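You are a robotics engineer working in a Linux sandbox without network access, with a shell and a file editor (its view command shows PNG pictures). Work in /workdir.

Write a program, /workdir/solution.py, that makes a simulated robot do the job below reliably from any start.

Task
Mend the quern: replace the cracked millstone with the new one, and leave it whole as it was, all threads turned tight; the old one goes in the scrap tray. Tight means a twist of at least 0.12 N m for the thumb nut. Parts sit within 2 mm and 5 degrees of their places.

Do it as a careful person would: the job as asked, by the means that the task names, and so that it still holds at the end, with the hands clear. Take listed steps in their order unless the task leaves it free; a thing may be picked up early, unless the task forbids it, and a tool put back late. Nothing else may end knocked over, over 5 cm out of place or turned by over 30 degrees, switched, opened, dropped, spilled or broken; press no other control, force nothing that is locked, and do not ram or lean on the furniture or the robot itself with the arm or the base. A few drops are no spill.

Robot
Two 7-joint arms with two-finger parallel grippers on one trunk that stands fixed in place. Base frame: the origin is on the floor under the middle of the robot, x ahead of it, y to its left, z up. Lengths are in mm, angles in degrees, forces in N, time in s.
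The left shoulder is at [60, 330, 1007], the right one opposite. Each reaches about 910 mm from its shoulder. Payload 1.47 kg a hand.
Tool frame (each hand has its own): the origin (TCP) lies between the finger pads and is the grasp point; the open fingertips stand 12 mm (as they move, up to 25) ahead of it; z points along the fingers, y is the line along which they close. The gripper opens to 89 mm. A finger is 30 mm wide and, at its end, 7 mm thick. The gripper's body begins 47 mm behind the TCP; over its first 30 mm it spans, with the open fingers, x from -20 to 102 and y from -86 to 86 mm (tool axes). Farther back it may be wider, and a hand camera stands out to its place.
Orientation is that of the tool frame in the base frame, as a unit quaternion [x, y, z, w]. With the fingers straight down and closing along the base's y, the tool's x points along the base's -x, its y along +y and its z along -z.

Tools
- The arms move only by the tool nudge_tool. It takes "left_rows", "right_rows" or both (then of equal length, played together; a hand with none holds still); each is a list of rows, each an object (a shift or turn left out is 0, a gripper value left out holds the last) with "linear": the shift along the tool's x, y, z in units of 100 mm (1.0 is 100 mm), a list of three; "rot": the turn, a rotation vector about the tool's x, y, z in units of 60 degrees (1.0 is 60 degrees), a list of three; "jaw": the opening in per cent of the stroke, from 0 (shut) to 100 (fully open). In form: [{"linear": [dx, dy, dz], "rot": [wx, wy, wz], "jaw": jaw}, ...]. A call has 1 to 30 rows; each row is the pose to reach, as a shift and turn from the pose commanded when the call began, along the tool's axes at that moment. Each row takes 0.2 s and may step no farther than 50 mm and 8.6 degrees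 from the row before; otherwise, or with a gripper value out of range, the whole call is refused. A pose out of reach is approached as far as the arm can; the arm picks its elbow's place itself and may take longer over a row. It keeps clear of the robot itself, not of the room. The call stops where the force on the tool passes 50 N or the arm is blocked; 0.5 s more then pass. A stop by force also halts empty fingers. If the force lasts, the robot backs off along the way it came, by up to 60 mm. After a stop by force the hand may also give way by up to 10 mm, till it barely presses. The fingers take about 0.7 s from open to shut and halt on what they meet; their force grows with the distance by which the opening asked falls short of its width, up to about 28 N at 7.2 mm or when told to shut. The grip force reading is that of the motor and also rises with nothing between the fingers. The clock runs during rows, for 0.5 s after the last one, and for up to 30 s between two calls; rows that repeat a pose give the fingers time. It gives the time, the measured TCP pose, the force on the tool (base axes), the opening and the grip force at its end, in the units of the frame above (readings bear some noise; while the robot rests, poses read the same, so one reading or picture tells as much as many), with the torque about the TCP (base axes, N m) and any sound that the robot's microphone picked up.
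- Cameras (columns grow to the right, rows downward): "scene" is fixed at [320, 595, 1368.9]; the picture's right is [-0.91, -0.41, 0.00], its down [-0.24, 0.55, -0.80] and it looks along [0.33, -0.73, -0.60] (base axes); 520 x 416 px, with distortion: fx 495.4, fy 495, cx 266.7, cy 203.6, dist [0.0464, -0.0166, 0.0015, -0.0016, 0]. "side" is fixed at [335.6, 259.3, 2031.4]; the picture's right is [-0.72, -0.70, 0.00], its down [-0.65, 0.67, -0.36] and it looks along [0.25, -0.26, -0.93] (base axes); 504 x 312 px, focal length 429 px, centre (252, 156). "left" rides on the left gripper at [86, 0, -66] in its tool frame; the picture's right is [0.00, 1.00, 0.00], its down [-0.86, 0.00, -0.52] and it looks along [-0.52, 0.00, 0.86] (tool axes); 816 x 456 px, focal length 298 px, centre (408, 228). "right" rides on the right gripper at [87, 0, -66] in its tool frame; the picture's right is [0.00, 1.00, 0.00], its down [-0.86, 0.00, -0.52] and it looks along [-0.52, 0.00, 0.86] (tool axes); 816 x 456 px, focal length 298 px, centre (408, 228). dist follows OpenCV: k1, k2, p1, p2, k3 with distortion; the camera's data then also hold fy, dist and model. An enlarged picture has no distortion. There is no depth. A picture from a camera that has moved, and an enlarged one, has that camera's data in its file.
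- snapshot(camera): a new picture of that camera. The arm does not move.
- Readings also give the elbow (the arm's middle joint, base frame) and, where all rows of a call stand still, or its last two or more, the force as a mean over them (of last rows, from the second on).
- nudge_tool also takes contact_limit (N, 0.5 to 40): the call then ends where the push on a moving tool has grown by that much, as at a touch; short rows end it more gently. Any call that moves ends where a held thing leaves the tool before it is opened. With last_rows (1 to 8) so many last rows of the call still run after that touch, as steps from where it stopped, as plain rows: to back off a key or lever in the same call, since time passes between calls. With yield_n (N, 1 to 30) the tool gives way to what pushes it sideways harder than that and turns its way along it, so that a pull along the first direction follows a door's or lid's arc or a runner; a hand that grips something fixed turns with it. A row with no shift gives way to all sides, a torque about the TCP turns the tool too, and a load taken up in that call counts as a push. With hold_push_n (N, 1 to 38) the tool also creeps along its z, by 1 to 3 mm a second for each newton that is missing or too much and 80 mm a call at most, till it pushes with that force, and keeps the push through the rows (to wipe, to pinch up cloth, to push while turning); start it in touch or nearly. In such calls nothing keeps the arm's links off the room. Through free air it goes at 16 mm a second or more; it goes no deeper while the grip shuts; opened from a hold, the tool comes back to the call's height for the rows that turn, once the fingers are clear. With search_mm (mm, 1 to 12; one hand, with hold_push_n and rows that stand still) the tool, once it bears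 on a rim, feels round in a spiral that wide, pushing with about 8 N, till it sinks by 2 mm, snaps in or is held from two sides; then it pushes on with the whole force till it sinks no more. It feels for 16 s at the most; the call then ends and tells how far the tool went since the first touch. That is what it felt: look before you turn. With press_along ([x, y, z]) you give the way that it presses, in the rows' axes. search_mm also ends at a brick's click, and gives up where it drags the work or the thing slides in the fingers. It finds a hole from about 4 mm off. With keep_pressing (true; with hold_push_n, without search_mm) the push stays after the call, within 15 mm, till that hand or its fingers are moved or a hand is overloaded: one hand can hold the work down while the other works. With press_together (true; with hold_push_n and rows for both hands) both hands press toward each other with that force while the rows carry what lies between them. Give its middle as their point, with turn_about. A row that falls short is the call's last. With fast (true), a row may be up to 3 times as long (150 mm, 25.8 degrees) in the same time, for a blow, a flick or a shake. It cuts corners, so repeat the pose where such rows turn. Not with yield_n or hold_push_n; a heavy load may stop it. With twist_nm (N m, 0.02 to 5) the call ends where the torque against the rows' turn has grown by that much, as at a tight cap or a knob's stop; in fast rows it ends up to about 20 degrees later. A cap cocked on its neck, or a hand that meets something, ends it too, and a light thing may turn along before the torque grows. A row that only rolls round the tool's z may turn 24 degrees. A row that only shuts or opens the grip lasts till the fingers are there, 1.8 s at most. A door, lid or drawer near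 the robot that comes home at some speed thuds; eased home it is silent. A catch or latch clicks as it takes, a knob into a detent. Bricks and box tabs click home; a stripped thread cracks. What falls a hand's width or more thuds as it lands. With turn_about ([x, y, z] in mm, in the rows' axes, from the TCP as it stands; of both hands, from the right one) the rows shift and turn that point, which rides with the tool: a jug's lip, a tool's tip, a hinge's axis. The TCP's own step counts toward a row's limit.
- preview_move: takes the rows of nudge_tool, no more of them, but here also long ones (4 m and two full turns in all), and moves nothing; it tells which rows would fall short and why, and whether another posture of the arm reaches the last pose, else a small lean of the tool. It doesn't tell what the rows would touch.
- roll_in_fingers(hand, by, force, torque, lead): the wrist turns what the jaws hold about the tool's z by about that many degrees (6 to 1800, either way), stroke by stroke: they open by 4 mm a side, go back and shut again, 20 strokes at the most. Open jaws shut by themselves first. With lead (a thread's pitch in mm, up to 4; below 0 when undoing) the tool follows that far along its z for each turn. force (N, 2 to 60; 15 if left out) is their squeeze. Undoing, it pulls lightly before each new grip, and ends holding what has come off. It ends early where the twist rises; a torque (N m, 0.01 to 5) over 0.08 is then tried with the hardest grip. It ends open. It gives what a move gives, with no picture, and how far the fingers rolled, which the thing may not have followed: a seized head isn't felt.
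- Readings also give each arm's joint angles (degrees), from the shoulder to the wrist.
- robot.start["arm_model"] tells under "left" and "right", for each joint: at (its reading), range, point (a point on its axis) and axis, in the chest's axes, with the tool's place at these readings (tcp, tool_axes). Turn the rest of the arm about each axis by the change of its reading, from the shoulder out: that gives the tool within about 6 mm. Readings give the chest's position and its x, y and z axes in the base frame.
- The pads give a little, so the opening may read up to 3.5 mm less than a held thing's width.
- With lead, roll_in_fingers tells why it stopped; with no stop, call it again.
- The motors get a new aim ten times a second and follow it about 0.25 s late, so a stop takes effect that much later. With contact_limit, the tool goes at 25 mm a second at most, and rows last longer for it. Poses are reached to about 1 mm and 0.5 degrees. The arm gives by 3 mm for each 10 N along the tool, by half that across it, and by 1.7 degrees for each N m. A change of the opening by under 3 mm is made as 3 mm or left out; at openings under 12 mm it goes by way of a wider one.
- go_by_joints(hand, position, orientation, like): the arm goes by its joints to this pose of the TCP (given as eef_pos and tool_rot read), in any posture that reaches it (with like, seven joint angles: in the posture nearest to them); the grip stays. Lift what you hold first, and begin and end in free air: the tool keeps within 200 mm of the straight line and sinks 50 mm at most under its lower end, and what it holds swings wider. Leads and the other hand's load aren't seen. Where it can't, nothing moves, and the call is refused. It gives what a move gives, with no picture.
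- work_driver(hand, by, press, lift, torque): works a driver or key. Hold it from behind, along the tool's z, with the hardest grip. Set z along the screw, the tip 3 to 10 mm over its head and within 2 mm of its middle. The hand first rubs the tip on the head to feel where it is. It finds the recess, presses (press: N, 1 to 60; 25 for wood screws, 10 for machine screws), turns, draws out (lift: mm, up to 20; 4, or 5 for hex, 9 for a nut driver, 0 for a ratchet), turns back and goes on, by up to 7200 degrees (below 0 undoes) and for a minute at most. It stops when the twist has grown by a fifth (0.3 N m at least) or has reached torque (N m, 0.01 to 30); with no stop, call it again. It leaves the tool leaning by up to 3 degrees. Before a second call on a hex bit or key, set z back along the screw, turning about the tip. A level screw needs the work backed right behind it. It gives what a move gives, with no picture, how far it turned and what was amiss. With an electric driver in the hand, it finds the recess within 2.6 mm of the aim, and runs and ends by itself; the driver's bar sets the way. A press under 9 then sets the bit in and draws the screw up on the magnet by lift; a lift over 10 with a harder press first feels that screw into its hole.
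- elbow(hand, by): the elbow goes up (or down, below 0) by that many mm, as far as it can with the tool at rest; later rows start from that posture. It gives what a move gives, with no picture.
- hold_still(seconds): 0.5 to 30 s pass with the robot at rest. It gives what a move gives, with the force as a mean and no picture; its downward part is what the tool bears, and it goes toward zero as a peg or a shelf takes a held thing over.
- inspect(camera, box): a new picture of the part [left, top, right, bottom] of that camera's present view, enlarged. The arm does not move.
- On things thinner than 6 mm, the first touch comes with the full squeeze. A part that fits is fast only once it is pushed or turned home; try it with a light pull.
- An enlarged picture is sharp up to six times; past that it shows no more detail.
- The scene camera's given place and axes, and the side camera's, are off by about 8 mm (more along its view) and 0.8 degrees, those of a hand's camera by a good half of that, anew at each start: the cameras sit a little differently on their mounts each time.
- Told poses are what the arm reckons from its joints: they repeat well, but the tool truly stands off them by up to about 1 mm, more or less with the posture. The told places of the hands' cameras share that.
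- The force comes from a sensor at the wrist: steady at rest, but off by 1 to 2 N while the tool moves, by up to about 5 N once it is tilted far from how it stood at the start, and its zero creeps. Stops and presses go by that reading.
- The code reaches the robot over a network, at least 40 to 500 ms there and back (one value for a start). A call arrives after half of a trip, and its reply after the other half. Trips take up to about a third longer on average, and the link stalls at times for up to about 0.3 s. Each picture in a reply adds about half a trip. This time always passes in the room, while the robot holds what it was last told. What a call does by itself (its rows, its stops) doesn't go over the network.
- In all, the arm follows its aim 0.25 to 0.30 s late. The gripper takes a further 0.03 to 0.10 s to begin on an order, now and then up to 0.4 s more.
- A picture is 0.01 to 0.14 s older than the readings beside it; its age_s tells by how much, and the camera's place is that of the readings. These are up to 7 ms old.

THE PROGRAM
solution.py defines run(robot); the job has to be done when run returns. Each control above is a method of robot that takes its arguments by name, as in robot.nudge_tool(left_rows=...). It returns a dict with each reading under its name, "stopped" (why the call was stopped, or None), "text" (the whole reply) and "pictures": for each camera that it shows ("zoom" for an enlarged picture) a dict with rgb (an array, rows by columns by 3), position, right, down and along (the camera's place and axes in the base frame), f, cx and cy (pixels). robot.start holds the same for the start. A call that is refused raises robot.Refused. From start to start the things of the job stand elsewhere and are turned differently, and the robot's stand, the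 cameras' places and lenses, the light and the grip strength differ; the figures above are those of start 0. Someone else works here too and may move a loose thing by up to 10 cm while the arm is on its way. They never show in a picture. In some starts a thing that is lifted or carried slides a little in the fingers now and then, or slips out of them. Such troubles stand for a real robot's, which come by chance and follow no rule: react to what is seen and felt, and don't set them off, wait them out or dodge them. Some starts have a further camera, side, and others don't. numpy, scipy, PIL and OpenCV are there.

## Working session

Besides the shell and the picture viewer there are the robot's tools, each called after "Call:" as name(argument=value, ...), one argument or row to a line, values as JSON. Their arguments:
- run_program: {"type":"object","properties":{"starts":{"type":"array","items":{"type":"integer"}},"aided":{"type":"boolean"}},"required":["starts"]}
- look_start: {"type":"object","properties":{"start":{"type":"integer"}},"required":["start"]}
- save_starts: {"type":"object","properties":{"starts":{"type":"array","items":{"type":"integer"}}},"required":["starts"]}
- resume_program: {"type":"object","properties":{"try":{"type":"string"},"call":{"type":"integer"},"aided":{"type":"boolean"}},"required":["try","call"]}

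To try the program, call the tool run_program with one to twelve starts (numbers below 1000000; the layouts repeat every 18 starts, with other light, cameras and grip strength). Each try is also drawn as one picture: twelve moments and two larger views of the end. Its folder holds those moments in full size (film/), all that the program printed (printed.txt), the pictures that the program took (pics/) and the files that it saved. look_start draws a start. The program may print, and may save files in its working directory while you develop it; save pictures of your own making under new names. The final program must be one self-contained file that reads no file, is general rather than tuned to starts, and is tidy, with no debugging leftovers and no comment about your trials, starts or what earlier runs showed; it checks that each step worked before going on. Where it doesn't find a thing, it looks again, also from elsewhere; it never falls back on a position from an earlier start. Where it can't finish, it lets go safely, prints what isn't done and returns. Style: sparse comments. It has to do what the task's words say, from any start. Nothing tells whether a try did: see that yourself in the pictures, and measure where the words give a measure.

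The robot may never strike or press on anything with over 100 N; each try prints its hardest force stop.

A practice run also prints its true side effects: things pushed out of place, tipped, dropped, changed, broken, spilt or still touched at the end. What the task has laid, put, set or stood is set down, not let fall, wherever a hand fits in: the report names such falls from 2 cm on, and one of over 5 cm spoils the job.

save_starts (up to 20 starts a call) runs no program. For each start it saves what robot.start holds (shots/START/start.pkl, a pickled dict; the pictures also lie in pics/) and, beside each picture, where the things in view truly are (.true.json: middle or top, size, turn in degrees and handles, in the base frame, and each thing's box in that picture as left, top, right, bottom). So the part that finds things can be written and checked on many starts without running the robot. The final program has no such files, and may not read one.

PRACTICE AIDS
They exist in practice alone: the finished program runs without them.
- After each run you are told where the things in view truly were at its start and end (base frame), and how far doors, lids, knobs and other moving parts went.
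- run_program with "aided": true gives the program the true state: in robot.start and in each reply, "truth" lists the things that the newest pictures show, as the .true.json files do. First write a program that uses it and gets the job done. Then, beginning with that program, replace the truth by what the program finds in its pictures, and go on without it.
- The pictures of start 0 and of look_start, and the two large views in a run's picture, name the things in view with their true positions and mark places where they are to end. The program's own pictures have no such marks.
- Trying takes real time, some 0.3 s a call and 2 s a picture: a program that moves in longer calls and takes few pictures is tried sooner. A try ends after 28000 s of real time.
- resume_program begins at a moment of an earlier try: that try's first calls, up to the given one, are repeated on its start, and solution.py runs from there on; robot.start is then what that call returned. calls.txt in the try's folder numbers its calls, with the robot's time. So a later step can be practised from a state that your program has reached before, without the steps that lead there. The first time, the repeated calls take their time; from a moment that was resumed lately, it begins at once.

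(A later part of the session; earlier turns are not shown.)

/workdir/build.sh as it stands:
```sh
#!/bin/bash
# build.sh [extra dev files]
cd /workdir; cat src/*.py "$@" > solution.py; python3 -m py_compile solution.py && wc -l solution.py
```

```bash
cd /workdir && cat src/d_fit.py src/e_table.py
```

```text
# ---------------------------------------------------------------- pictures and model fitting

def camera_pose(picture):
    pose = np.eye(4)
    pose[:3] = np.array([picture[key] for key in ("right", "down", "along", "position")]).T
    return pose


class View:
    """A hand camera's picture, with the hand's pose and opening at the time."""

    def __init__(self, picture, hand):
        self.hand, self.told = hand, camera_pose(picture)
        self.f, self.centre = picture["f"], np.array([picture["cx"], picture["cy"]]) - 0.5
        self.tool = self.told @ inverse(hand.camera)
        self.fingers = finger_shape(hand.opening), self.tool
        self.load = [(hand.part.shape, self.tool @ hand.grip)] if hand.part else []
        rgb = np.ascontiguousarray(picture["rgb"], np.float32)
        self.image = cv2.GaussianBlur(np.log(rgb + 25), (0, 0), 1.0)
        red, green, blue = cv2.split(cv2.GaussianBlur(np.log(rgb + 8), (0, 0), 1.0))
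        self.tints = np.dstack([red - green, blue - green, green])

    @property
    def camera(self):
        return self.told @ self.hand.mount

    def project(self, points, pose=np.eye(4)):
        local = apply(inverse(self.camera) @ pose, points)
        return self.centre + self.f * local[..., :2] / np.maximum(local[..., 2:], 1.0)

    def inside(self, pixels, margin=3):
        return ((pixels > margin) & (pixels < np.array(self.image.shape[1::-1]) - 1 - margin)).all(-1)

    def hidden(self, points, others=()):
        hidden = ~self.inside(self.project(points))
        for shape, pose in [self.fingers, *others]:
            back = inverse(pose)
            hidden |= shape.hides(apply(back, points), apply(back, self.camera[:3, 3]))
        return hidden

    def outline(self, shape, pose, others=()):
        """The model's edge points that this view shows, and their normals in the picture."""
        edges = shape.edges[shape.seen_edges(apply(inverse(pose), self.camera[:3, 3]))]
        edges = edges[~self.hidden(apply(pose, edges[:, 0]), others)]
        points = edges[:, 0]
        along = unit(self.project(points + 0.1 * edges[:, 1], pose) - self.project(points, pose))
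        return points, along[:, ::-1] * [1, -1]

    def coloured(self, colour):
        return COLOURS[colour](*np.moveaxis(self.tints - self.hand.table_tint, -1, 0))

    def clear_of(self, others=(), margin=4):
        """The pixels that show neither the fingers, their load nor the others."""
        mask = np.ones(self.image.shape[:2], np.uint8)
        for shape, pose in [self.fingers, *self.load, *others]:
            for corners in shape.corners:
                hull = cv2.convexHull(np.clip(self.project(corners, pose), -9999, 9999).astype(np.int32))
                cv2.fillConvexPoly(mask, hull, 0)
                cv2.polylines(mask, [hull], True, 0, 2 * (20 if shape is self.fingers[0] else margin))
        mask[[0, -1]], mask[:, [0, -1]] = 0, 0
        return mask > 0

    def pixels_per_mm(self, pose):
        return self.f / np.linalg.norm(pose[:3, 3] - self.camera[:3, 3])


def sample(image, pixels):
    grid = np.asarray(pixels, np.float32).reshape(-1, np.shape(pixels)[-2], 2)
    values = cv2.remap(image, grid, None, cv2.INTER_LINEAR, borderMode=cv2.BORDER_REPLICATE)
    return values.reshape(np.shape(pixels)[:-1] + image.shape[2:])


def nearest_edges(view, pixels, normals, reach):
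    """Offset along each normal to the likeliest edge, and how clear that edge is (0 to 1)."""
    reach = max(reach, 2.5)
    steps = np.arange(-np.ceil(reach) - 2, np.ceil(reach) + 3)
    line = pixels[:, None] + steps[:, None] * normals[:, None]
    along = (normals[:, ::-1] * [1, -1])[:, None] * 1.5
    profile = sum(sample(view.image, line + k * along) for k in (-1, 0, 1)) / 3
    strength = np.linalg.norm(profile[:, 2:] - profile[:, :-2], axis=2)
    before, here, after = strength[:, :-2], strength[:, 1:-1], strength[:, 2:]
    clear = here ** 2 / (here ** 2 + 0.09 ** 2) * ((here >= before) & (here >= after))
    best = np.argmax(clear * here ** 0.25 * np.exp(-(steps[2:-2] / reach) ** 2 * 1.5), 1)
    rows = np.arange(len(best))
    a, b, c = before[rows, best], here[rows, best], after[rows, best]
    return steps[2:-2][best] + np.clip((a - c) / (2 * (a - 2 * b + c) - 1e-9), -0.5, 0.5), clear[rows, best]


def agreement(views, shape, pose, others=(), slack=0.4):
    """For each of the model's edge points in view, how well the picture confirms it (0 to 1)."""
    good = [np.zeros(1)]
    for view in views:
        points, normals = view.outline(shape, pose, others)
        if len(points) > 10:
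            width = max(slack * view.pixels_per_mm(pose), 1.0)
            offset, clear = nearest_edges(view, view.project(points, pose), normals, 2 * width)
            good.append(clear * np.exp(-(offset / width) ** 2 / 2))
    return np.concatenate(good)


def match(*arguments):
    return agreement(*arguments).mean()


def fit(views, shape, place, spread, others=(), reaches=(3, 2, 1.4, 1, 0.7)):
    """Finds the x for which the shape at place(x) lies on the pictures' edges.

    spread is how far each element of x may be off 0; reaches are the search widths in mm.
    """
    spread = np.asarray(spread, float)
    x = np.zeros(len(spread))
    for reach in reaches:
        pose, found = place(x), []
        for view in views:
            points, normals = view.outline(shape, pose, others)
            if len(points) > 10:
                scale, pixels = view.pixels_per_mm(pose), view.project(points, pose)
                offset, clear = nearest_edges(view, pixels, normals, reach * scale)
                found.append((view, points, normals / scale, pixels + offset[:, None] * normals, clear))
        if not found:
            break

        def misses(y):
            at = place(y)
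            return np.concatenate([((v.project(p, at) - q) * n).sum(1) for v, p, n, q, _ in found])

        start, miss = x.copy(), misses(x)
        slopes = np.stack([(misses(x + 0.05 * step) - miss) / 0.05 for step in np.eye(len(x))], 1)
        clear = np.concatenate([entry[4] for entry in found])
        for width in np.array([1, 0.6, 0.4, 0.3, 0.3]) * reach:
            weights = clear / (1 + ((miss + slopes @ (x - start)) / width) ** 2) ** 2 / width ** 2
            normal = slopes.T @ (slopes * weights[:, None]) + np.diag(spread ** -2)
            x = start - np.linalg.solve(normal, slopes.T @ (weights * miss) + start / spread ** 2)
    return place(x)


def edge_field(view, blur):
    """Edge directions as doubled-angle vectors, spread over blur pixels."""
    gx = cv2.Sobel(view.image, cv2.CV_32F, 1, 0, scale=0.25)
    gy = cv2.Sobel(view.image, cv2.CV_32F, 0, 1, scale=0.25)
    xx, yy, xy = (gx * gx).sum(2), (gy * gy).sum(2), (gx * gy).sum(2)
    field = np.dstack([xx - yy, 2 * xy]) / (xx + yy + 0.1 ** 2)[..., None]
    return cv2.GaussianBlur(field, (0, 0), max(blur, 0.6))


def grid(step, *radii):
    """Offsets within these radii along x, y and z."""
    lines = [np.arange(-round(radius / step), round(radius / step) + 1) * float(step) for radius in radii]
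    return np.stack(np.meshgrid(*lines, indexing="ij"), -1).reshape(-1, 3)


def scan(views, shape, poses, offsets, blur, others=(), keep=1):
    """The best of the poses, each moved by the best of the offsets."""
    scores = np.zeros((len(poses), len(offsets)))
    for view in views:
        field = edge_field(view, blur * view.pixels_per_mm(poses[0]))
        for score, pose in zip(scores, poses):
            points, normals = view.outline(shape, pose, others)
            thin = slice(None, None, len(points) // 200 + 1)
            points, (nx, ny) = apply(pose, points[thin]), normals[thin].T
            if len(points) > 10:
                pixels = view.project(points + offsets[:, None])
                seen = (sample(field, pixels) * np.c_[nx * nx - ny * ny, 2 * nx * ny]).sum(2)
                score += (seen * view.inside(pixels)).sum(1) / (len(points) + 20)
    return [shift(*offsets[scores[k].argmax()]) @ poses[k] for k in np.argsort(-scores.max(1))[:keep]]


def refine(views, shape, pose, spread, others=(), middle=np.zeros(3), axes=np.eye(4)):
    """Fits a pose; spread gives the room for shifts along the axes, tilts about them and its own spin."""
    frame = axes.copy()
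    frame[:3, 3] = apply(pose, middle)
    rest = inverse(frame) @ pose
    return fit(views, shape, lambda x: frame @ shift(*x[:3]) @ turn(*x[3:5]) @ rest @ turn(z=x[5]), spread, others)


def spins(pose, period, step=10):
    return [pose @ turn(z=angle) for angle in np.arange(0, period, step)]


def attitudes(thing, tilts):
    for tilt in tilts:
        ways = max(round(22 * np.sin(np.radians(tilt))), 1)
        for way in np.arange(ways) * 360 / ways:
            attitude = turn(z=way) @ turn(y=tilt)
            yield from spins(attitude, thing.period if tilt == 0 or thing.period == 360 else 1, 18 if tilt else 12)


def recognise(views, thing, point, others, floor):
    """The pose of a thing whose middle is near the point, and how well that fits the views."""
    shape, step, found = thing.shape, np.clip(thing.radius / 10, 2.5, 4), []
    loose = 1.0 if thing.grips else 0.01
    spread = [5, 5, 5 * loose, 10 * loose, 10 * loose, 10]
    searches = [((0,), 9), ((90,), 6), ((20, 40, 57, 74), 3), ((106, 123, 140), 3), ((160, 180), 3)]
    for tilts, width in searches[:5 if thing.grips else 1]:
        poses = [shift(*point) @ attitude @ shift(*-thing.middle) for attitude in attitudes(thing, tilts)]
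        offsets = grid(step, width * step, width * step, (1 + width / 3) * step * loose)
        for pose in scan(views, shape, poses, offsets, 0.7 * step, others, keep=5):
            pose = refine(views, shape, pose, spread, others, thing.middle, pose)
            if thing.period < 360:
                pose = scan(views, shape, spins(pose, thing.period, 6), grid(1, 0, 0, 0), 0.8, others)[0]
            pose = refine(views, shape, pose, spread, others, thing.middle, pose)
            found.append((pose, agreement(views, shape, pose, others)))
        pose, good = max(found, key=lambda entry: (entry[1] - 0.3).sum())
        if good.mean() > 0.58 and tilt_of(pose) < 4 and pose[2, 3] < floor + BOARD_TOP + 3:
            break
    return pose, good.mean()


def sight_quern(view, pose):
    """The whole quern's pose as one view shows it, from a rough guess."""
    pose = scan([view], WHOLE_QUERN, [standing(*pose[:3, 3], yaw_of(pose))], grid(4, 40, 40, 28), 2.5)[0]
    pose = refine([view], WHOLE_QUERN, pose, [5, 5, 8, 0.1, 0.1, 0.1])
    pose = scan([view], WHOLE_QUERN, spins(pose, 360, 5), grid(1.5, 3, 3, 3), 1.2)[0]
    for _ in range(2):
        pose = refine([view], WHOLE_QUERN, pose, [5, 5, 8, 1, 1, 5], middle=70 * UP)
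    return pose


def calibrate(hand, sightings, z=None):
    """Finds the camera's true place on the hand from (told camera, quern seen from it); returns the quern."""
    middle = shift(z=70)
    first = sightings[0][0] @ sightings[0][1]
    first = standing(*first[:2, 3], z or first[2, 3], yaw_of(first))
    spread = [30, 30, 0.01 if z else 30, 20, 5, 5, 5, 0.45, 0.45, 0.45]

    def solution(x):
        return shift(*x[:3]) @ first @ turn(z=x[3]), shift(*x[4:7]) @ turn(*x[7:])

    def misses(x):
        quern, mount = solution(x)
        errors = [inverse(quern @ middle) @ told @ mount @ seen @ middle for told, seen in sightings]
        return np.concatenate([x / spread] + [np.r_[e[:3, 3] / 0.6, rotation_vector(e) / 0.4] for e in errors])

    quern, hand.mount = solution(least_squares(misses, np.zeros(10), loss="soft_l1").x)
    return quern


# ---------------------------------------------------------------- the table

def disc(radius):
    size = int(radius)
    return (np.hypot(*np.mgrid[-size:size + 1, -size:size + 1]) <= radius).astype(np.uint8)


def flat_grid(step, centre, *radii):
    points = grid(step, *radii, 0)
    return points.reshape(2 * round(radii[0] / step) + 1, -1, 3) + [centre[0], centre[1], 0]


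def table_height(views):
    """The level at which two views show the same pattern; the things on the table raise it a little."""
    cells, levels, costs = flat_grid(6, (650, 0), 300, 700), np.arange(600, 900, 4.0), []
    layers = [np.dstack([view.tints, view.clear_of()]).astype(np.float32) for view in views]
    for z in levels:
        first, second = (sample(layer, view.project(cells + z * UP)) for view, layer in zip(views, layers))
        gaps = (first - second)[(first[..., 3] > 0.99) & (second[..., 3] > 0.99), :3]
        costs.append(np.minimum(np.abs(gaps - np.median(gaps, 0)) @ [1, 0.5, 0], 0.1).mean())
    return levels[np.argmin(ndimage.gaussian_filter1d(costs, 1.5) - ndimage.gaussian_filter1d(costs, 15))] - 10


def table_tint(view, z):
    """The commonest colour ahead of the robot."""
    points = grid(8, 200, 450, 0) + [600, 0, z]
    tints = sample(view.tints, view.project(points[~view.hidden(points)]))
    tint = np.median(tints, 0)
    for _ in range(4):
        gaps = np.linalg.norm((tints - tint) * [1, 0.5, 0.1], axis=1)
        tint = np.median(tints[gaps <= np.quantile(gaps, 0.4)], 0)
    return tint


def patches(views, thing, centre, radii, heights, ceiling=None):
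    """Points where the views agree on a patch of the thing's colour and size, best first."""
    cells = flat_grid(thing.radius / 4, centre, *radii)
    inner, ring = disc(3.7).astype(np.float32), (disc(7.5) - np.pad(disc(5.5), 2)).astype(np.float32)
    layers = [np.dstack([view.coloured(thing.colour), ~(view.coloured("table") | view.coloured("board")),
                         np.ones(view.image.shape[:2])]) * view.clear_of()[..., None] for view in views]
    best, level = np.zeros((2,) + cells.shape[:2])
    for z in heights:
        total, weight = 0, 0.3
        for view, layer in zip(views, layers):
            flat = sample(layer.astype(np.float32), view.project(cells + z * UP))
            within, around = (cv2.filter2D(flat, -1, kernel / kernel.sum()) for kernel in (inner, ring))
            clutter = (0.7 * around[..., 0] + 0.3 * around[..., 1]) / (around[..., 2] + 0.02)
            total, weight = total + within[..., 0] * (1 - clutter), weight + within[..., 2]
        score = total / weight * (True if ceiling is None else z <= ceiling(cells))
        best, level = np.maximum(best, score), np.where(score > best, z, level)
    best = cv2.GaussianBlur(best, (0, 0), 1)
    peaks = np.argwhere((best == ndimage.maximum_filter(best, 11)) & (best > 0.08))
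    return [cells[i, j] + level[i, j] * UP for i, j in sorted(peaks, key=lambda peak: -best[tuple(peak)])]


class Table:
    """Where the table is bare, and how high things stand on it."""
    CELL = 2.5

    def __init__(self, z):
        self.z = z
        self.cells = flat_grid(self.CELL, (620, 0), 400, 800)
        self.bare = self.top = np.zeros(self.cells.shape[:2], bool)
        self.clutter = np.zeros(self.cells.shape[:2], np.float32)

    def chart(self, views, known):
        seen = False
        for view in views:
            clear = view.clear_of(known)
            layers = np.dstack([view.coloured("table") & view.clear_of(), view.coloured("board") & clear, clear])
            seen = seen | (sample(layers.astype(np.float32), view.project(self.cells + self.z * UP)) > 0.5)
        bare, board = (cv2.morphologyEx(seen[..., k].astype(np.uint8), cv2.MORPH_OPEN, disc(size))
                       for k, size in ((0, 2), (1, 6)))
        labels, count = ndimage.label(bare)
        sizes = np.bincount(labels.ravel())[1:]
        self.bare = np.isin(labels, 1 + np.flatnonzero(sizes > sizes.max() / 20))
        hull = cv2.convexHull(np.argwhere(self.bare)[:, ::-1].astype(np.int32))
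        self.top = cv2.fillConvexPoly(np.zeros_like(bare), hull, 1) > 0
        nearest = ndimage.distance_transform_edt(~seen.any(-1), return_distances=False, return_indices=True)
        unknown = (seen[..., 2] & ~seen[..., 0] & (board == 0))[tuple(nearest)] & self.top
        unknown &= self.heights(known, clutter=False) < self.z + 1
        unknown = cv2.morphologyEx(unknown.astype(np.uint8), cv2.MORPH_OPEN, disc(4)) > 0
        self.clutter = np.maximum(self.guess_heights(unknown), BOARD_TOP * (board > bare) * self.top)

    def guess_heights(self, mask):
        """Unknown things are taken to rise away from the robot, the higher the bulkier they are."""
        cells = np.cumsum(mask, 0)
        run = self.CELL * (cells - np.maximum.accumulate(cells * ~mask, 0))
        labels, count = ndimage.label(mask)
        bulk = ndimage.maximum(self.distance(mask), labels, np.arange(count + 1))[labels]
        heights = np.minimum(70 + 1.5 * ndimage.maximum_filter1d(run, 29, 1), 50 + 2.5 * bulk)
        return cv2.dilate(np.minimum(heights, 280) * mask, disc(2))

    def distance(self, mask):
        return cv2.distanceTransform(mask.astype(np.uint8), cv2.DIST_L2, 5) * self.CELL

    def index(self, points):
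        index = np.round((points[..., :2] - self.cells[0, 0, :2]) / self.CELL).astype(np.int32)
        return np.clip(index, 0, np.array(self.bare.shape, np.int32) - 1)

    def heights(self, known, margin=0.0, clutter=True):
        """The height of what stands in each cell or within the margin of it."""
        heights = (self.z + self.clutter * clutter).astype(np.float32)
        for shape, pose in known:
            for k, corners in enumerate(shape.corners):
                layer = np.zeros_like(heights)
                for points in [corners] + ([shape.floors[k]] if k in shape.floors else []):
                    points = apply(pose, points)
                    cv2.fillConvexPoly(layer, cv2.convexHull(self.index(points)[:, ::-1].copy()), points[:, 2].max())
                heights = np.maximum(heights, layer)
        return cv2.dilate(heights, disc(margin / self.CELL))

    def at(self, layer, points):
        index = self.index(points)
        return layer[index[..., 0], index[..., 1]]

    def clearance(self, heights, points):
        return (points[:, 2] - self.at(heights, points)).min()
```

```bash
cd /workdir && cat devsrc/debug.py devsrc/drops.py ed.py lg.sh ff.sh; ls runs | tail -30
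```

```text
# ---------------------------------------------------------------- DEV ONLY
import pickle, time, traceback, copy
LOG = open("log.txt", "w", buffering=1)
LAST = {}
DEPTH, CLOCK, TRUTH, NPIC, NCALL = [0], [0.0], {}, [0], [0]

def ps(T):
    return '(%.1f %.1f %.1f y%.1f t%.1f)' % (*T[:3, 3], yaw_of(T), tilt_of(T)) if T is not None else 'None'

def show(x):
    if isinstance(x, Hand): return x.side
    if isinstance(x, Thing): return x.name
    if isinstance(x, View): return 'view%d' % getattr(x, 'n', -1)
    if isinstance(x, Shape): return 'shape'
    if isinstance(x, np.ndarray):
        if x.shape == (4, 4): return ps(x)
        return str(x.astype(float).round(1).tolist()) if x.size < 8 else 'array%s' % (x.shape,)
    if isinstance(x, dict): return 'row'
    if isinstance(x, set): x = list(x)
    if isinstance(x, (list, tuple)): return '[' + ', '.join(show(y) for y in (x if len(x) < 3 else x[-1:])) + (' of %d' % len(x) if len(x) >= 3 else '') + ']'
    if isinstance(x, (float, np.floating)): return '%.2f' % x
    if callable(x): return getattr(x, '__name__', 'fn')
    return str(x)[:70]

def log(*a):
    LOG.write('%6.1f #%-3d %s%s\n' % (CLOCK[0], NCALL[0], ' ' * DEPTH[0], ' '.join(str(x) for x in a)))

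def traced(fn, name, method, after=None, enter=True):
    def inner(*a, **k):
        args = ', '.join([show(x) for x in a[method:]] + ['%s=%s' % (n, show(x)) for n, x in k.items()])
        if enter: log(name + '(' + args + ')')
        DEPTH[0] += 1; t0 = time.process_time()
        try:
            r = fn(*a, **k)
        except Exception as e:
            if not getattr(e, 'logged', False): log('!!', type(e).__name__, e, '' if isinstance(e, (Again, Failed)) else traceback.format_exc())
            e.logged = True
            raise
        finally:
            DEPTH[0] -= 1
        extra = after(*a, **k) if after else ''
        if not enter: log(name + '(' + args + ') ->', show(r), extra, 'cpu %.1f' % (time.process_time() - t0) if time.process_time() - t0 > 0.5 else '')
        elif r is not None or extra: log(' ' + name, '->', show(r), extra)
        return r
    return inner

def trace(cls, names, after=None, enter=True):
    for n in names.split():
        if cls is None:
            if n in globals(): globals()[n] = traced(globals()[n], n, 0, after, enter)
        elif hasattr(cls, n): setattr(cls, n, traced(getattr(cls, n), n, 0 if cls is Hand else 1, after, enter))

def dump(m, tag):
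    robot = m.robot
    try:
        m.robot = None
        for h in m.hands: h.robot = None
        state = dict(poses={t.name: t.pose for t in m.things}, z=m.table.z if m.table else None, on={t.name: v for t, v in m.on_spindle.items()},
                     hands=[{k: (v.name if isinstance(v, Thing) else v) for k, v in h.__dict__.items()} for h in m.hands],
                     extra={k: v for k, v in m.__dict__.items() if isinstance(v, (float, int, np.floating, type(None)))},
                     table={k: v for k, v in m.table.__dict__.items() if k != 'cells'} if m.table else None)
        import zlib
        open('state_%03d_%s.pkz' % (NCALL[0], tag), 'wb').write(zlib.compress(pickle.dumps(state)))
    finally:
        m.robot = robot
        for h in m.hands: h.robot = robot

def truth_of(thing):
    key = {'quern': 'spice quern', 'scrap tray': 'scrap tray', 'cracked stone': 'cracked m', 'new stone': 'new m', 'crank': 'crank', 'thumb nut': 'thumb'}[thing.name]
    return ' '.join('T[%s]' % v for k, v in TRUTH.items() if key in k)

_view_init = View.__init__
def view_init(self, picture, hand):
    _view_init(self, picture, hand)
    NPIC[0] += 1; self.n = NPIC[0]
    ok, png = cv2.imencode('.png', np.ascontiguousarray(picture['rgb'][:, :, ::-1]))
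    pickle.dump(dict(pic={k: v for k, v in picture.items() if k != 'rgb'}, png=png, side=hand.side, camera=hand.camera, mount=hand.mount, opening=hand.opening,
                     tint=hand.table_tint, grip=hand.grip, part=hand.part.name if hand.part else None, truth=dict(TRUTH)), open('view_%03d.pkl' % self.n, 'wb'))
View.__init__ = view_init

trace(Hand, 'move feel press set_jaws roll untwist', lambda h, *a, **k: 'at %s w%.1f F%s j%s' % (ps(h.pose), h.opening, np.round(LAST[h.side + '_force']).astype(int).tolist(), np.round(LAST[h.side + '_joint angles']).astype(int)[[0, 1, 2, 6]].tolist()), enter=False)
trace(Hand, 'look', enter=False)
trace(None, 'recognise sight_quern calibrate table_height table_tint', enter=False)
_match, _patches = match, patches
def match(views, shape, pose, *a, **k):
    r = _match(views, shape, pose, *a, **k); log('match', show(views), ps(pose), '%.2f' % r); return r
def patches(views, thing, *a, **k):
    r = _patches(views, thing, *a, **k); log('patches', thing.name, [p.round().tolist() for p in r[:4]]); return r
trace(Mender, 'get_bearings circle calibrate_on survey find examine travel approach pick release set_down put_aside fetch unscrew surround_nut line_up slide_on start_nut mount look_down_at clear_off')
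trace(Mender, 'plan_grasp plan_rest possible free_spots', enter=False)
trace(Mender, 'confirm', lambda m, v, t: ps(t.pose) + ' ' + truth_of(t))
trace(Mender, 'measure_grip', lambda m, v: 'grip %s sure %s part %s %s' % (ps(turn(y=180) @ v.hand.grip), v.hand.sure, ps(v.tool @ v.hand.grip), truth_of(v.hand.part)))
_carry_out = Mender.carry_out
def carry_out(self, step, *a):
    dump(self, getattr(step, '__name__', 'step').strip('<>'))
    log('==== STEP', show(step), [(h.side, np.r_[h.mount[:3, 3], rotation_vector(h.mount)].round(2).tolist()) for h in self.hands])
    return _carry_out(self, step, *a)
Mender.carry_out = carry_out

class Tap:
    def __init__(self, robot):
        self._r, self.start, self.Refused = robot, robot.start, robot.Refused
        self.note(robot.start)
    def note(self, reply):
        LAST.update({k: v for k, v in reply.items() if k != 'pictures'})
        CLOCK[0] = reply.get('time_s', CLOCK[0])
        for t in reply.get('truth') or []:
            if 'centre' in t: TRUTH[t['name']] = '@%.0f %s foot %s y%s t%s' % (CLOCK[0], t['centre'], t['foot_top_z'][0], t['yaw'], t['tilt'])
    def __getattr__(self, name):
        fn = getattr(self._r, name)
        def call(**k):
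            reply = fn(**k); NCALL[0] += 1
            self.note(reply)
            if reply.get('stopped'): log('  stop:', reply['stopped'][:110])
            for line in reply['text'].split('\n'):
                if any(w in line for w in ('sound', 'heard', 'microphone', 'fingers rolled', 'short', 'reach')) and 'every row' not in line: log('  ', name, line[:230])
            return reply
        return call

_run = run
def run(robot):
    try:
        _run(Tap(robot))
    except Exception:
        log(traceback.format_exc()); print(traceback.format_exc()[-900:])
    log('END cpu %.0f rss %d' % (time.process_time(), __import__('resource').getrusage(0).ru_maxrss / 1024))

# ---------------------------------------------------------------- DEV ONLY: let go of parts on purpose
import random
RNG = random.Random(int(time.time() * 1000) % 100000)
DROPPED = []
_move = Hand.move
def move(self, poses, step=30.0, opening=None, **options):
    if self.part and len(poses) > 4 and DROPPED.count(self.part.name) < (2 if self.part.name == 'thumb nut' else 1) and RNG.random() < 0.55:
        k = RNG.randrange(1, len(poses)); DROPPED.append(self.part.name)
        _move(self, poses[:k + 1], step, opening, **options)
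        log('DROP', self.part.name, ps(self.pose @ self.grip)); print('DROP', self.part.name, ps(self.pose @ self.grip))
        self.robot.nudge_tool(**{self.side + '_rows': [{'jaw': min(100, (self.width + 4) / .887)}]})
        self.set_jaws(0)
        return _move(self, poses[k:], step, opening, **options)
    return _move(self, poses, step, opening, **options)
Hand.move = move

_screw = Mender.screw_on_nut
def screw_on_nut(self):
    _screw(self)
    hand = self.worker
    hand.set_jaws(0); hand.aim = hand.pose
    out = []
    for k in range(14):
        reply = self.robot.nudge_tool(**{hand.side + '_rows': [{'rot': [0, 0, -0.5 / 60]}] * 3})
        hand.read(reply); out.append((round(hand.yaw, 1), round(reply[hand.side + '_moment'][2], 3)))
    print('UNDO', [(float(a), b) for a, b in out]); hand.aim = hand.pose
    hand.set_jaws(42)
    self.surround_nut(); hand.roll(1800, torque=NUT_TORQUE)
Mender.screw_on_nut = screw_on_nut
def sub(f,old,new,count=1):
    p='/workdir/'+(f if '/' in f or f.endswith('.py') else __import__('glob').glob('/workdir/src/'+f+'*')[0][9:]); s=open(p).read()
    assert old in s,(f,old[:60]); assert count!=1 or s.count(old)==1,(f,'many',old[:60]); open(p,'w').write(s.replace(old,new))
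def span(f,a,b,new):
    p='/workdir/'+(f if '/' in f or f.endswith('.py') else __import__('glob').glob('/workdir/src/'+f+'*')[0][9:]); s=open(p).read()
    i=s.index(a); j=s.index(b,i) if b else len(s); open(p,'w').write(s[:i]+new+s[j:])
#!/bin/bash
# lg.sh run pattern lines [skip] : log from the first match on
awk -v P="$2" '$0~P{p=1} p' $(ls -d /workdir/runs/$1 /workdir/runs/$1* 2>/dev/null | head -1)/log.txt | grep -v "${X:-match \|look(}" | sed 's/ t180.0//g; s/(right, /(R /; s/(left, /(L /; s/contact_limit/cl/; s/ -> None//' | tail -n +${4:-1} | head -$3 | cut -c1-${W:-150}
#!/bin/bash
# ff.sh "start slip move seed" ...
export OMP_NUM_THREADS=1 OPENBLAS_NUM_THREADS=1; cd /workdir
printf '%s\n' "$@" | xargs -P2 -I{} sh -c 'python3 fake.py {} 2>&1 | grep -v "^Done" | sed "s/np\.\(True\|False\)_/\1/g; s/np.float64//g" | cut -c1-200 | tail -${N:-14} > /tmp/ff_$$.txt; echo "--- {}"; cat /tmp/ff_$$.txt'
f12_0
f12_2
f13_0
f13_2
f14_0
f14_2
f15_0
f15_2
f16_0
f17_0
f1_0
f1_1
f1_2
f2_0
f2_2
f3_0
f3_2
f4_0
f4_2
f5_0
f5_2
f6_0
f6_2
f7_0
f7_2
f8_0
f8_1
f8_2
f9_0
f9_2
```

```bash
cd /workdir && ./build.sh && ls runs | grep -v '^f' | tail -30; cat fake.py | head -150
```

```text
1521 solution.py
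008_start0
009_start3
010_start1
010_start15
010_start22
010_start29
010_start3
010_start8
011_start15
011_start22
011_start29
011_start3
011_start32
011_start41
012_start1
012_start13
012_start15
012_start17
012_start2
012_start22
012_start32
012_start6
013_start10
013_start11
013_start12
013_start3
013_start4
013_start5
013_start7
013_start9
"""Kinematic stand-in for the robot: catches logic errors only."""
import sys,os,json,glob,pickle,copy
import numpy as np, cv2
from scipy.spatial.transform import Rotation
g={}
for f in sorted(glob.glob('/workdir/src/[abcd]*.py')): exec(open(f).read(),g)
globals().update({k:v for k,v in g.items() if k[0]!='_'})
_solid,_hollow,_mark=Shape.solid,Shape.hollow,Shape.mark
def solid(s,o,p,centre=(0,0)):
    s.__dict__.setdefault('R',[]).append([rings(o,p,centre),None,True]); return _solid(s,o,p,centre)
def hollow(s,o,p,through=True):
    s.R[-1][1:]=rings(o,p,(0,0)),through; return _hollow(s,o,p,through)
def mark(s,o,scale,z,centre=(0,0),facing=1):
    s.__dict__.setdefault('M',[]).append(rings(o,[(scale,z+0.15*facing)],centre)[0]); return _mark(s,o,scale,z,centre,facing)
Shape.solid,Shape.hollow,Shape.mark=solid,hollow,mark
REL=np.eye(4); REL[:3]=np.array([[0,1,0],[-.8552,0,-.5182],[-.5182,0,.8552],[86,0,-66]]).T
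REL[:3,:3]=Rotation.from_matrix(REL[:3,:3]).as_matrix()
class Obj:
    def __init__(s,name,shape,pose,cols): s.name,s.shape,s.pose,s.cols=name,shape,pose,cols; s.pts=shape.edges[::2,0]; s.rad=np.linalg.norm(s.pts,axis=1).max()
def faces(o):
    for k,(r,h,thru) in enumerate(o.shape.R):
        c=o.cols[min(k,len(o.cols)-1)]
        for ring in (r,h):
            if ring is not None:
                for a in range(len(ring)-1):
                    for i in range(ring.shape[1]): yield [ring[a,i-1],ring[a,i],ring[a+1,i],ring[a+1,i-1]],None,c
        yield r[0],(h[0] if h is not None and thru else None),c
        yield r[-1],(h[-1] if h is not None else None),c
        if h is not None and not thru: yield h[0],None,c
    for m in getattr(o.shape,'M',[]): yield m,None,(50,40,30)
def render(objs,cam,f,cx,cy,rng,W=816,H=456):
    im=np.empty((H,W,3),np.float32); im[:]=(190,140,50); iz=np.zeros((H,W),np.float32); back=inverse(cam); L=back[:3,:3]@unit(np.array([.3,.5,.8]))
    for o in objs:
        T=back@o.pose
        for P,Hh,c in faces(o):
            P=apply(T,P); n=unit(np.cross(P[1]-P[0],P[2]-P[0])); d=n@P[0]
            if P[:,2].max()<8 or abs(d)<1e-3: continue
            if P[:,2].min()<8:
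                Q=[]
                for a,b in zip(P,np.roll(P,-1,0)):
                    if a[2]>=8: Q.append(a)
                    if (a[2]>=8)!=(b[2]>=8): Q.append(a+(b-a)*(8-a[2])/(b[2]-a[2]))
                P=np.array(Q)
            u=P[:,:2]/P[:,2:]*f+[cx-.5,cy-.5]; lo=np.maximum(np.floor(u.min(0)),0).astype(int); hi=np.minimum(np.ceil(u.max(0))+1,[W,H]).astype(int)
            if (hi<=lo).any(): continue
            m=np.zeros((hi[1]-lo[1],hi[0]-lo[0]),np.uint8); cv2.fillConvexPoly(m,np.round(np.clip((u-lo)*16,-1e8,1e8)).astype(np.int32),1,8,4)
            if Hh is not None:
                q=apply(T,Hh); cv2.fillConvexPoly(m,np.round((q[:,:2]/np.maximum(q[:,2:],1)*f+[cx-.5,cy-.5]-lo)*16).astype(np.int32),0,8,4)
            z=((np.arange(lo[0],hi[0])+.5-cx)/f*n[0])[None]+((np.arange(lo[1],hi[1])+.5-cy)/f*n[1])[:,None]+n[2]; z=np.clip(z/d,1/P[:,2].max(),1/P[:,2].min())
            sl=slice(lo[1],hi[1]),slice(lo[0],hi[0]); m=(m>0)&(z>iz[sl]); iz[sl][m]=z[m]; im[sl][m]=np.array(c)*(0.55+0.55*max(-np.sign(d)*n@L,0))
    return np.clip(cv2.GaussianBlur(im,(0,0),.8)+rng.normal(0,2,im.shape),0,255).astype(np.uint8)
class Refused(Exception): pass
class Fake:
    Refused=Refused
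    def __init__(s,start,slip=0.0,move=0.0,seed=0):
        s.rng=np.random.default_rng(start+1000*seed); s.t=0; s.slip,s.move=slip,move; s.events=[]
        t={}
        for k in (start%18,start%18+108,start%18+90):
            for f in glob.glob(f'/workdir/shots/{k}/pics/*.true.json'): t.update({x['name']:x for x in json.load(open(f))['things']})
        t.setdefault('quern parts board',dict(centre=np.add(t['new millstone']['centre'],[-10,40,0]),yaw=-100))
        at=lambda n,z:standing(*t[n]['centre'][:2],z,t[n]['yaw']); Q=at('spice quern',740); s.yaw0=yaw_of(Q)
        box=lambda a,b,h:Shape(8).solid(rectangle(a,b),[(1,0),(1,h)]); front=min(Q[0,3],t['quern parts board']['centre'][0],t['scrap tray']['centre'][0])-150
        O=lambda *a:Obj(*a)
        s.o={o.name:o for o in [O('quern',base_shape(Shape()),Q,[(60,50,45),(75,38,22),(160,140,110),(170,170,165)]),O('tray',tray_shape(Shape(3)),at('scrap tray',740),[(238,230,224)]),
            O('old',stone_shape(Shape()),Q@shift(z=66),[(140,100,60)]),O('new',stone_shape(Shape()),at('new millstone',748),[(215,200,180)]),
            O('crank',crank_shape(Shape()),Q@shift(z=90),[(150,35,22),(150,35,22),(200,140,55)]),O('nut',nut_shape(Shape(1)),Q@shift(z=99),[(200,155,35)]),
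            O('board',box(80,100,8),at('quern parts board',740)@turn(z=90),[(238,212,140)]),O('jar',Shape(4).solid(SMALL,[(28,0),(28,74)]),at('cherry jar',740),[(90,40,30)]),
            O('card',box(4,210,300),shift(max(Q[0,3],t['scrap tray']['centre'][0]-20,t['quern parts board']['centre'][0])+135,130,742)@turn(y=30),[(222,210,195)]),O('table',box(350,600,30),shift(front+350,-40,710),[(160,178,152)])]}
        d=pickle.load(open(f'/workdir/shots/{start%18}/start.pkl','rb')); s.h={}
        for side in('left','right'):
            T=shift(*d[side+'_eef_pos'])@turn(y=180); s.h[side]=dict(T=T,cmd=T,w=88.7,held=None,grip=None,yaw=0.0,sign=1 if side=='left' else -1,mount=shift(*s.rng.normal(0,3.5,3))@turn(*s.rng.normal(0,.25,3)))
        s.thread=0.0; s.tight=True
        s.start=s.reply(); s.start.update({'chest position':d['chest position'],'arm_model':d['arm_model'],'pictures':{c:s.picture(c) for c in s.h}})
    def note(s,*a): s.events.append(a); print('   [%.0f]'%s.t,*a)
    def reply(s,stop=None):
        r=dict(stopped=stop,text='out of reach'*s.__dict__.pop('short',0),time_s=s.t)
        for k,h in s.h.items():
            r[k+'_eef_pos']=h['T'][:3,3].tolist(); r[k+'_tool_rot']=Rotation.from_matrix(h['T'][:3,:3]).as_quat().tolist(); r[k+'_gripper_width']=h['w']
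            r[k+'_joint angles']=[np.degrees(np.arctan2(330-h['sign']*h['T'][1,3],h['T'][0,3]-60))+h.get('twist',80)]+[0]*5+[h['yaw']*h['sign']-139]; r[k+'_force']=[0,0,0]
        names=dict(quern='spice quern',tray='scrap tray',old='cracked m',new='new m',crank='crank',nut='thumb')
        r['truth']=[dict(name=n,centre=s.o[k].pose[:3,3].round(1).tolist(),foot_top_z=[0],yaw=round(yaw_of(s.o[k].pose)),tilt=round(tilt_of(s.o[k].pose))) for k,n in names.items()]
        return r
    def picture(s,side,box=(0,0,816,456)):
        h=s.h[side]; k=816/(box[2]-box[0]); f,cx,cy=298*k,(408-box[0])*k,(228-box[1])*k; told=h['T']@REL
        rgb=render(list(s.o.values())+[Obj('f',finger_shape(h['w']),h['T'],[(22,20,18)])],told@h['mount'],f,cx,cy,s.rng)
        return dict(rgb=rgb,f=f,cx=cx,cy=cy,right=told[:3,0],down=told[:3,1],along=told[:3,2],position=told[:3,3])
    def snapshot(s,camera): return dict(stopped=None,text='',pictures={camera:s.picture(camera)})
    def inspect(s,camera,box): return dict(stopped=None,text='',pictures={'zoom':s.picture(camera,box)})
    def go_by_joints(s,hand,position,orientation,like): s.h[hand]['twist']=0; s.t+=5; return s.reply()
    def hold_still(s,seconds): s.t+=seconds; return s.reply()
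    def threaded(s,o,pose):
        Q=s.o['quern'].pose
        return o.name in('old','new','crank','nut') and apart(pose,Q)<(5 if o.name=='crank' else .9) and tilt_of(pose)<3.5 and pose[2,3]<860
    def hits(s,pts,skip=(),tol=.3):
        for o in s.o.values():
            if o.name not in skip:
                q=apply(inverse(o.pose),pts); q=q[np.linalg.norm(q,axis=1)<o.rad+1]
                if len(q) and o.shape.depth(q).max()>tol: return o.name
    def part_hits(s,o,pose):
        Q=s.o['quern'].pose; skip=[o.name]
        if s.threaded(o,pose):
            z=pose[2,3]-740
            if o.name=='nut': return 'thread' if z<99+(8 if s.thread is None else s.thread)-.3 else None
            if o.name=='crank':
                st=[x for x in(s.o['old'],s.o['new']) if s.threaded(x,x.pose)]
                if st and z<98 and (apart(pose,Q)>.6 or abs(wrap(yaw_of(pose)-yaw_of(st[0].pose),60))>4): return 'hex'
                return 'seat' if z<(89.7 if st else 66) else None
            return 'seat' if z<65.7 else None
        if o.shape.depth(apply(inverse(pose)@Q,[[0,0,109],[0,0,104]])).max()>.2: return 'spindle'
        return s.hits(apply(pose,o.pts),skip)
    def blocked(s,h,T):
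        o=h['held']; other=[x for x in s.h.values() if x is not h][0]
        if np.linalg.norm(other['T'][:3,3]-T[:3,3])<150: return 'other hand'
        return s.hits(apply(T,hand_points(round(h['w']))),[o.name] if o else []) or (o and s.part_hits(o,T@h['grip']))
    def far(s,h,T,yaw):
        gap=T[:3,3]-247*T[:3,2]-[60,330*h['sign'],1007]
        return np.hypot(*gap[:2])-78-np.sqrt(max(635**2-gap[2]**2,0))>0 or not -36<yaw*h['sign']<314
    def put(s,h,T):
        h['yaw']+=wrap(yaw_of(T)-h['yaw']); h['T']=T
        if h['held']: h['held'].pose=T@h['grip']
    def settle(s,o):
        tilt=tilt_of(o.pose); z0=apply(o.pose,o.pts)[:,2].min()
        if o.name=='nut' and s.threaded(o,o.pose):
            s.thread=min(o.pose[2,3]-839,8) if s.thread is None else s.thread; o.pose=standing(*s.o['quern'].pose[:2,3],839+s.thread,yaw_of(o.pose)); return
        goal=0 if tilt<35 else {'nut':92,'crank':80}.get(o.name,90) if tilt<135 or o.name=='crank' else 180 if o.name=='nut' else 157
        ax=unit(np.cross(UP,o.pose[:3,2])+[1e-9,0,0]); c=apply(o.pose,[0,0,12]); o.pose=shift(*c)@turn(*ax*(goal-tilt))@shift(*-c)@o.pose
        if s.threaded(o,o.pose): o.pose[:2,3]=s.o['quern'].pose[:2,3]
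        for _ in range(300):
            if not s.part_hits(o,o.pose): break
            o.pose=raised(o.pose,.5)
        for step in(3,.25):
            while not s.part_hits(o,raised(o.pose,-step)) and o.pose[2,3]>0: o.pose=raised(o.pose,-step)
        o.pose=raised(o.pose,.15); fall=z0-apply(o.pose,o.pts)[:,2].min()
        if fall>6 or goal: s.note(o.name,'fell %.0f, tilt %.0f -> %d'%(fall,tilt,goal))
    def drop(s,h):
        o,h['held'],h['w']=h['held'],None,0.0; s.note('SLIP',o.name)
        if o.name=='nut': s.thread=None
        if s.threaded(o,o.pose) and o.name!='nut': return s.settle(o)
        for _ in range(50):
            P=standing(*o.pose[:2,3]+s.rng.normal(0,35,2),775,s.rng.uniform(0,360))@turn(y=s.rng.choice([0,0,90,180]))@turn(z=s.rng.uniform(0,360))
            if not s.hits(grid(6,36,36,0)+[*P[:2,3],760],[o.name]) and s.hits(P[None,:3,3]-[30,0,50]): break
        o.pose=P; s.settle(o)
    def jaws(s,h,want):
        if h['held']:
            if want>h['w']+2: o,h['held']=h['held'],None; h['w']=want; s.settle(o)
            return
        if want<h['w']:
            for o in [s.o[n] for n in('nut','crank','old','new')]:
                q=apply(inverse(h['T'])@o.pose,o.shape.edges[:,0]); q=q[(abs(q[:,0])<15)&(q[:,2]>-25)&(abs(q[:,1])<h['w']/2+1)]
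                if len(q): q=q[q[:,2]<fingertip(min(np.ptp(q[:,1]),88))]
```

```bash
cd /workdir && for d in runs/013*; do echo "== $d"; cut -c1-150 $d/printed.txt | head -40; done
```

```text
== runs/013_start10
DROP thumb nut (519.6 -157.4 833.7 y-59.1 t0.4)
Trying again: the thumb nut slipped out of the fingers.
DROP thumb nut (475.6 -253.1 787.0 y15.6 t90.0)
Trying again: the thumb nut slipped out of the fingers.
Done: take off the thumb nut.
DROP crank (504.5 -254.1 773.3 y-75.5 t0.7)
Trying again: the crank slipped out of the fingers.
Done: take off the crank.
DROP cracked stone (599.0 -253.2 785.5 y-75.9 t0.7)
Trying again: the cracked stone slipped out of the fingers.
Done: put the cracked stone in the scrap tray.
DROP new stone (575.5 24.0 773.9 y-10.6 t0.6)
Trying again: the new stone slipped out of the fingers.
Done: fit the new stone.
Done: fit the crank.
UNDO [(-170.0, -0.2), (-169.4, -0.25), (-169.0, -0.26), (-168.4, -0.23), (-168.3, -0.25), (-167.6, -0.25), (-166.9, -0.25), (-166.6, -0.25), (-166.0, 
Done: screw the thumb nut tight.
Done: see that the cracked stone is still in the tray.
== runs/013_start11
Done: take off the thumb nut.
Done: take off the crank.
Done: put the cracked stone in the scrap tray.
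Done: fit the new stone.
Done: fit the crank.
DROP thumb nut (545.2 -68.5 881.9 y166.2 t0.1)
Trying again: the thumb nut slipped out of the fingers.
DROP thumb nut (494.4 -108.5 845.2 y62.9 t120.9)
Trying again: the thumb nut slipped out of the fingers.
Trying again: the right arm fell short.
Trying again: the right arm fell short.
Trying again: the right arm fell short.
Trying again: the right arm fell short.
Trying again: the right arm fell short.
Trying again: the right arm fell short.
Trying again: the right arm fell short.
Trying again: the right arm fell short.
Stopped: too many things went wrong. Not done: screw the thumb nut tight; see that the cracked stone is still in the tray.
The right hand isn't clear: the right arm fell short.
== runs/013_start12
DROP thumb nut (578.2 -59.1 873.5 y-75.2 t0.1)
Trying again: the thumb nut slipped out of the fingers.
Done: take off the thumb nut.
Done: take off the crank.
DROP cracked stone (651.2 -193.5 757.7 y-74.3 t0.4)
Done: put the cracked stone in the scrap tray.
DROP new stone (648.6 259.3 772.7 y-77.2 t0.2)
Trying again: the new stone slipped out of the fingers.
Done: fit the new stone.
Done: fit the crank.
DROP thumb nut (640.4 -50.0 754.3 y33.1 t0.4)
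Trying again: the thumb nut slipped out of the fingers.
Trying again: the right hand was stopped on its way.
UNDO [(-179.2, 0.02), (-179.1, -0.16), (-178.5, -0.19), (-177.9, -0.18), (-177.3, -0.19), (-176.7, -0.17), (-176.1, -0.17), (-176.1, -0.16), (-175.3, 
Done: screw the thumb nut tight.
Done: see that the cracked stone is still in the tray.
== runs/013_start3
DROP thumb nut (579.9 -109.8 772.2 y6.6 t0.1)
Trying again: the thumb nut slipped out of the fingers.
Done: take off the thumb nut.
Done: take off the crank.
DROP cracked stone (670.8 -115.6 816.1 y-95.3 t0.9)
Trying again: the cracked stone slipped out of the fingers.
Done: put the cracked stone in the scrap tray.
DROP new stone (556.3 -4.4 772.5 y73.6 t0.4)
Trying again: the new stone slipped out of the fingers.
Done: fit the new stone.
DROP crank (585.4 -115.4 773.4 y-94.6 t0.0)
Trying again: the crank slipped out of the fingers.
Trying again: the crank slipped out of the fingers.
Done: fit the crank.
UNDO [(-171.1, 0.0), (-170.8, -0.21), (-170.1, -0.22), (-169.7, -0.22), (-169.6, -0.21), (-168.7, -0.22), (-168.1, -0.21), (-167.9, -0.22), (-167.3, -
Done: screw the thumb nut tight.
Done: see that the cracked stone is still in the tray.
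== runs/013_start4
DROP thumb nut (670.1 -110.2 774.0 y158.1 t0.3)
Trying again: the thumb nut slipped out of the fingers.
Done: take off the thumb nut.
DROP crank (554.3 -68.3 858.7 y-91.7 t0.6)
Trying again: the crank slipped out of the fingers.
Done: take off the crank.
Trying again: the cracked stone slipped out of the fingers.
Trying again: the right hand was stopped on its way.
DROP cracked stone (596.6 -214.4 786.4 y88.0 t0.9)
Trying again: the cracked stone slipped out of the fingers.
Done: put the cracked stone in the scrap tray.
Done: fit the new stone.
Trying again: the crank sits askew in the fingers.
Done: fit the crank.
DROP thumb nut (580.1 -25.2 861.5 y95.2 t0.4)
Trying again: the thumb nut slipped out of the fingers.
UNDO [(-180.2, -0.18), (-179.7, -0.21), (-179.1, -0.21), (-178.5, -0.21), (-178.5, -0.2), (-177.9, -0.2), (-177.3, -0.18), (-176.7, -0.19), (-176.1, -
Done: screw the thumb nut tight.
Done: see that the cracked stone is still in the tray.
== runs/013_start5
Done: take off the thumb nut.
DROP crank (601.3 -34.9 858.4 y-86.2 t0.5)
Trying again: the crank slipped out of the fingers.
Trying again: the fingers missed the crank.
Done: take off the crank.
DROP cracked stone (638.0 -189.4 784.4 y-86.9 t0.7)
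Trying again: the cracked stone slipped out of the fingers.
Done: put the cracked stone in the scrap tray.
Trying again: no hand can get at the new stone.
Done: fit the new stone.
Done: fit the crank.
UNDO [(-166.1, -0.16), (-165.9, -0.2), (-165.2, -0.18), (-164.4, -0.15), (-164.3, -0.18), (-163.6, -0.18), (-163.2, -0.18), (-162.5, -0.15), (-162.3, 
Done: screw the thumb nut tight.
Done: see that the cracked stone is still in the tray.
== runs/013_start7
DROP thumb nut (559.8 -22.3 874.1 y-56.7 t0.3)
Trying again: the thumb nut slipped out of the fingers.
DROP thumb nut (445.9 -231.9 796.9 y129.6 t95.9)
Trying again: the thumb nut slipped out of the fingers.
Done: take off the thumb nut.
Done: take off the crank.
DROP cracked stone (509.9 3.7 859.2 y-78.3 t0.2)
Trying again: the cracked stone slipped out of the fingers.
Trying again: the cracked stone slipped out of the fingers.
Done: put the cracked stone in the scrap tray.
DROP new stone (524.2 37.5 859.1 y-94.0 t0.1)
Trying again: the new stone slipped out of the fingers.
Trying again: the new stone wasn't down on its seat.
Done: fit the new stone.
Trying again: the crank isn't where it was.
Done: fit the crank.
UNDO [(-157.4, -0.17), (-156.8, -0.2), (-156.2, -0.2), (-155.6, -0.19), (-155.6, -0.19), (-155.0, -0.19), (-154.3, -0.18), (-153.8, -0.17), (-153.1, -
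Done: screw the thumb nut tight.
Done: see that the cracked stone is still in the tray.
== runs/013_start9
Done: take off the thumb nut.
DROP crank (459.2 105.1 754.1 y-97.4 t0.3)
Trying again: the crank slipped out of the fingers.
Done: take off the crank.
DROP cracked stone (538.3 -220.3 758.9 y-97.5 t0.7)
Done: put the cracked stone in the scrap tray.
DROP new stone (598.0 70.7 772.8 y126.6 t0.1)
Trying again: the new stone slipped out of the fingers.
Done: fit the new stone.
Done: fit the crank.
DROP thumb nut (543.8 -65.7 874.1 y167.2 t0.2)
Trying again: the thumb nut slipped out of the fingers.
Trying again: no hand can get at the thumb nut.
DROP thumb nut (489.6 -201.5 789.8 y-138.3 t69.7)
Trying again: the thumb nut slipped out of the fingers.
Trying again: no hand can get at the thumb nut.
Trying again: no hand can get at the thumb nut.
Trying again: no hand can get at the thumb nut.
Trying again: no hand can get at the thumb nut.
Trying again: no hand can get at the thumb nut.
Trying again: no hand can get at the thumb nut.
Trying again: no hand can get at the thumb nut.
Stopped: too many things went wrong. Not done: screw the thumb nut tight; see that the cracked stone is still in the tray.
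```

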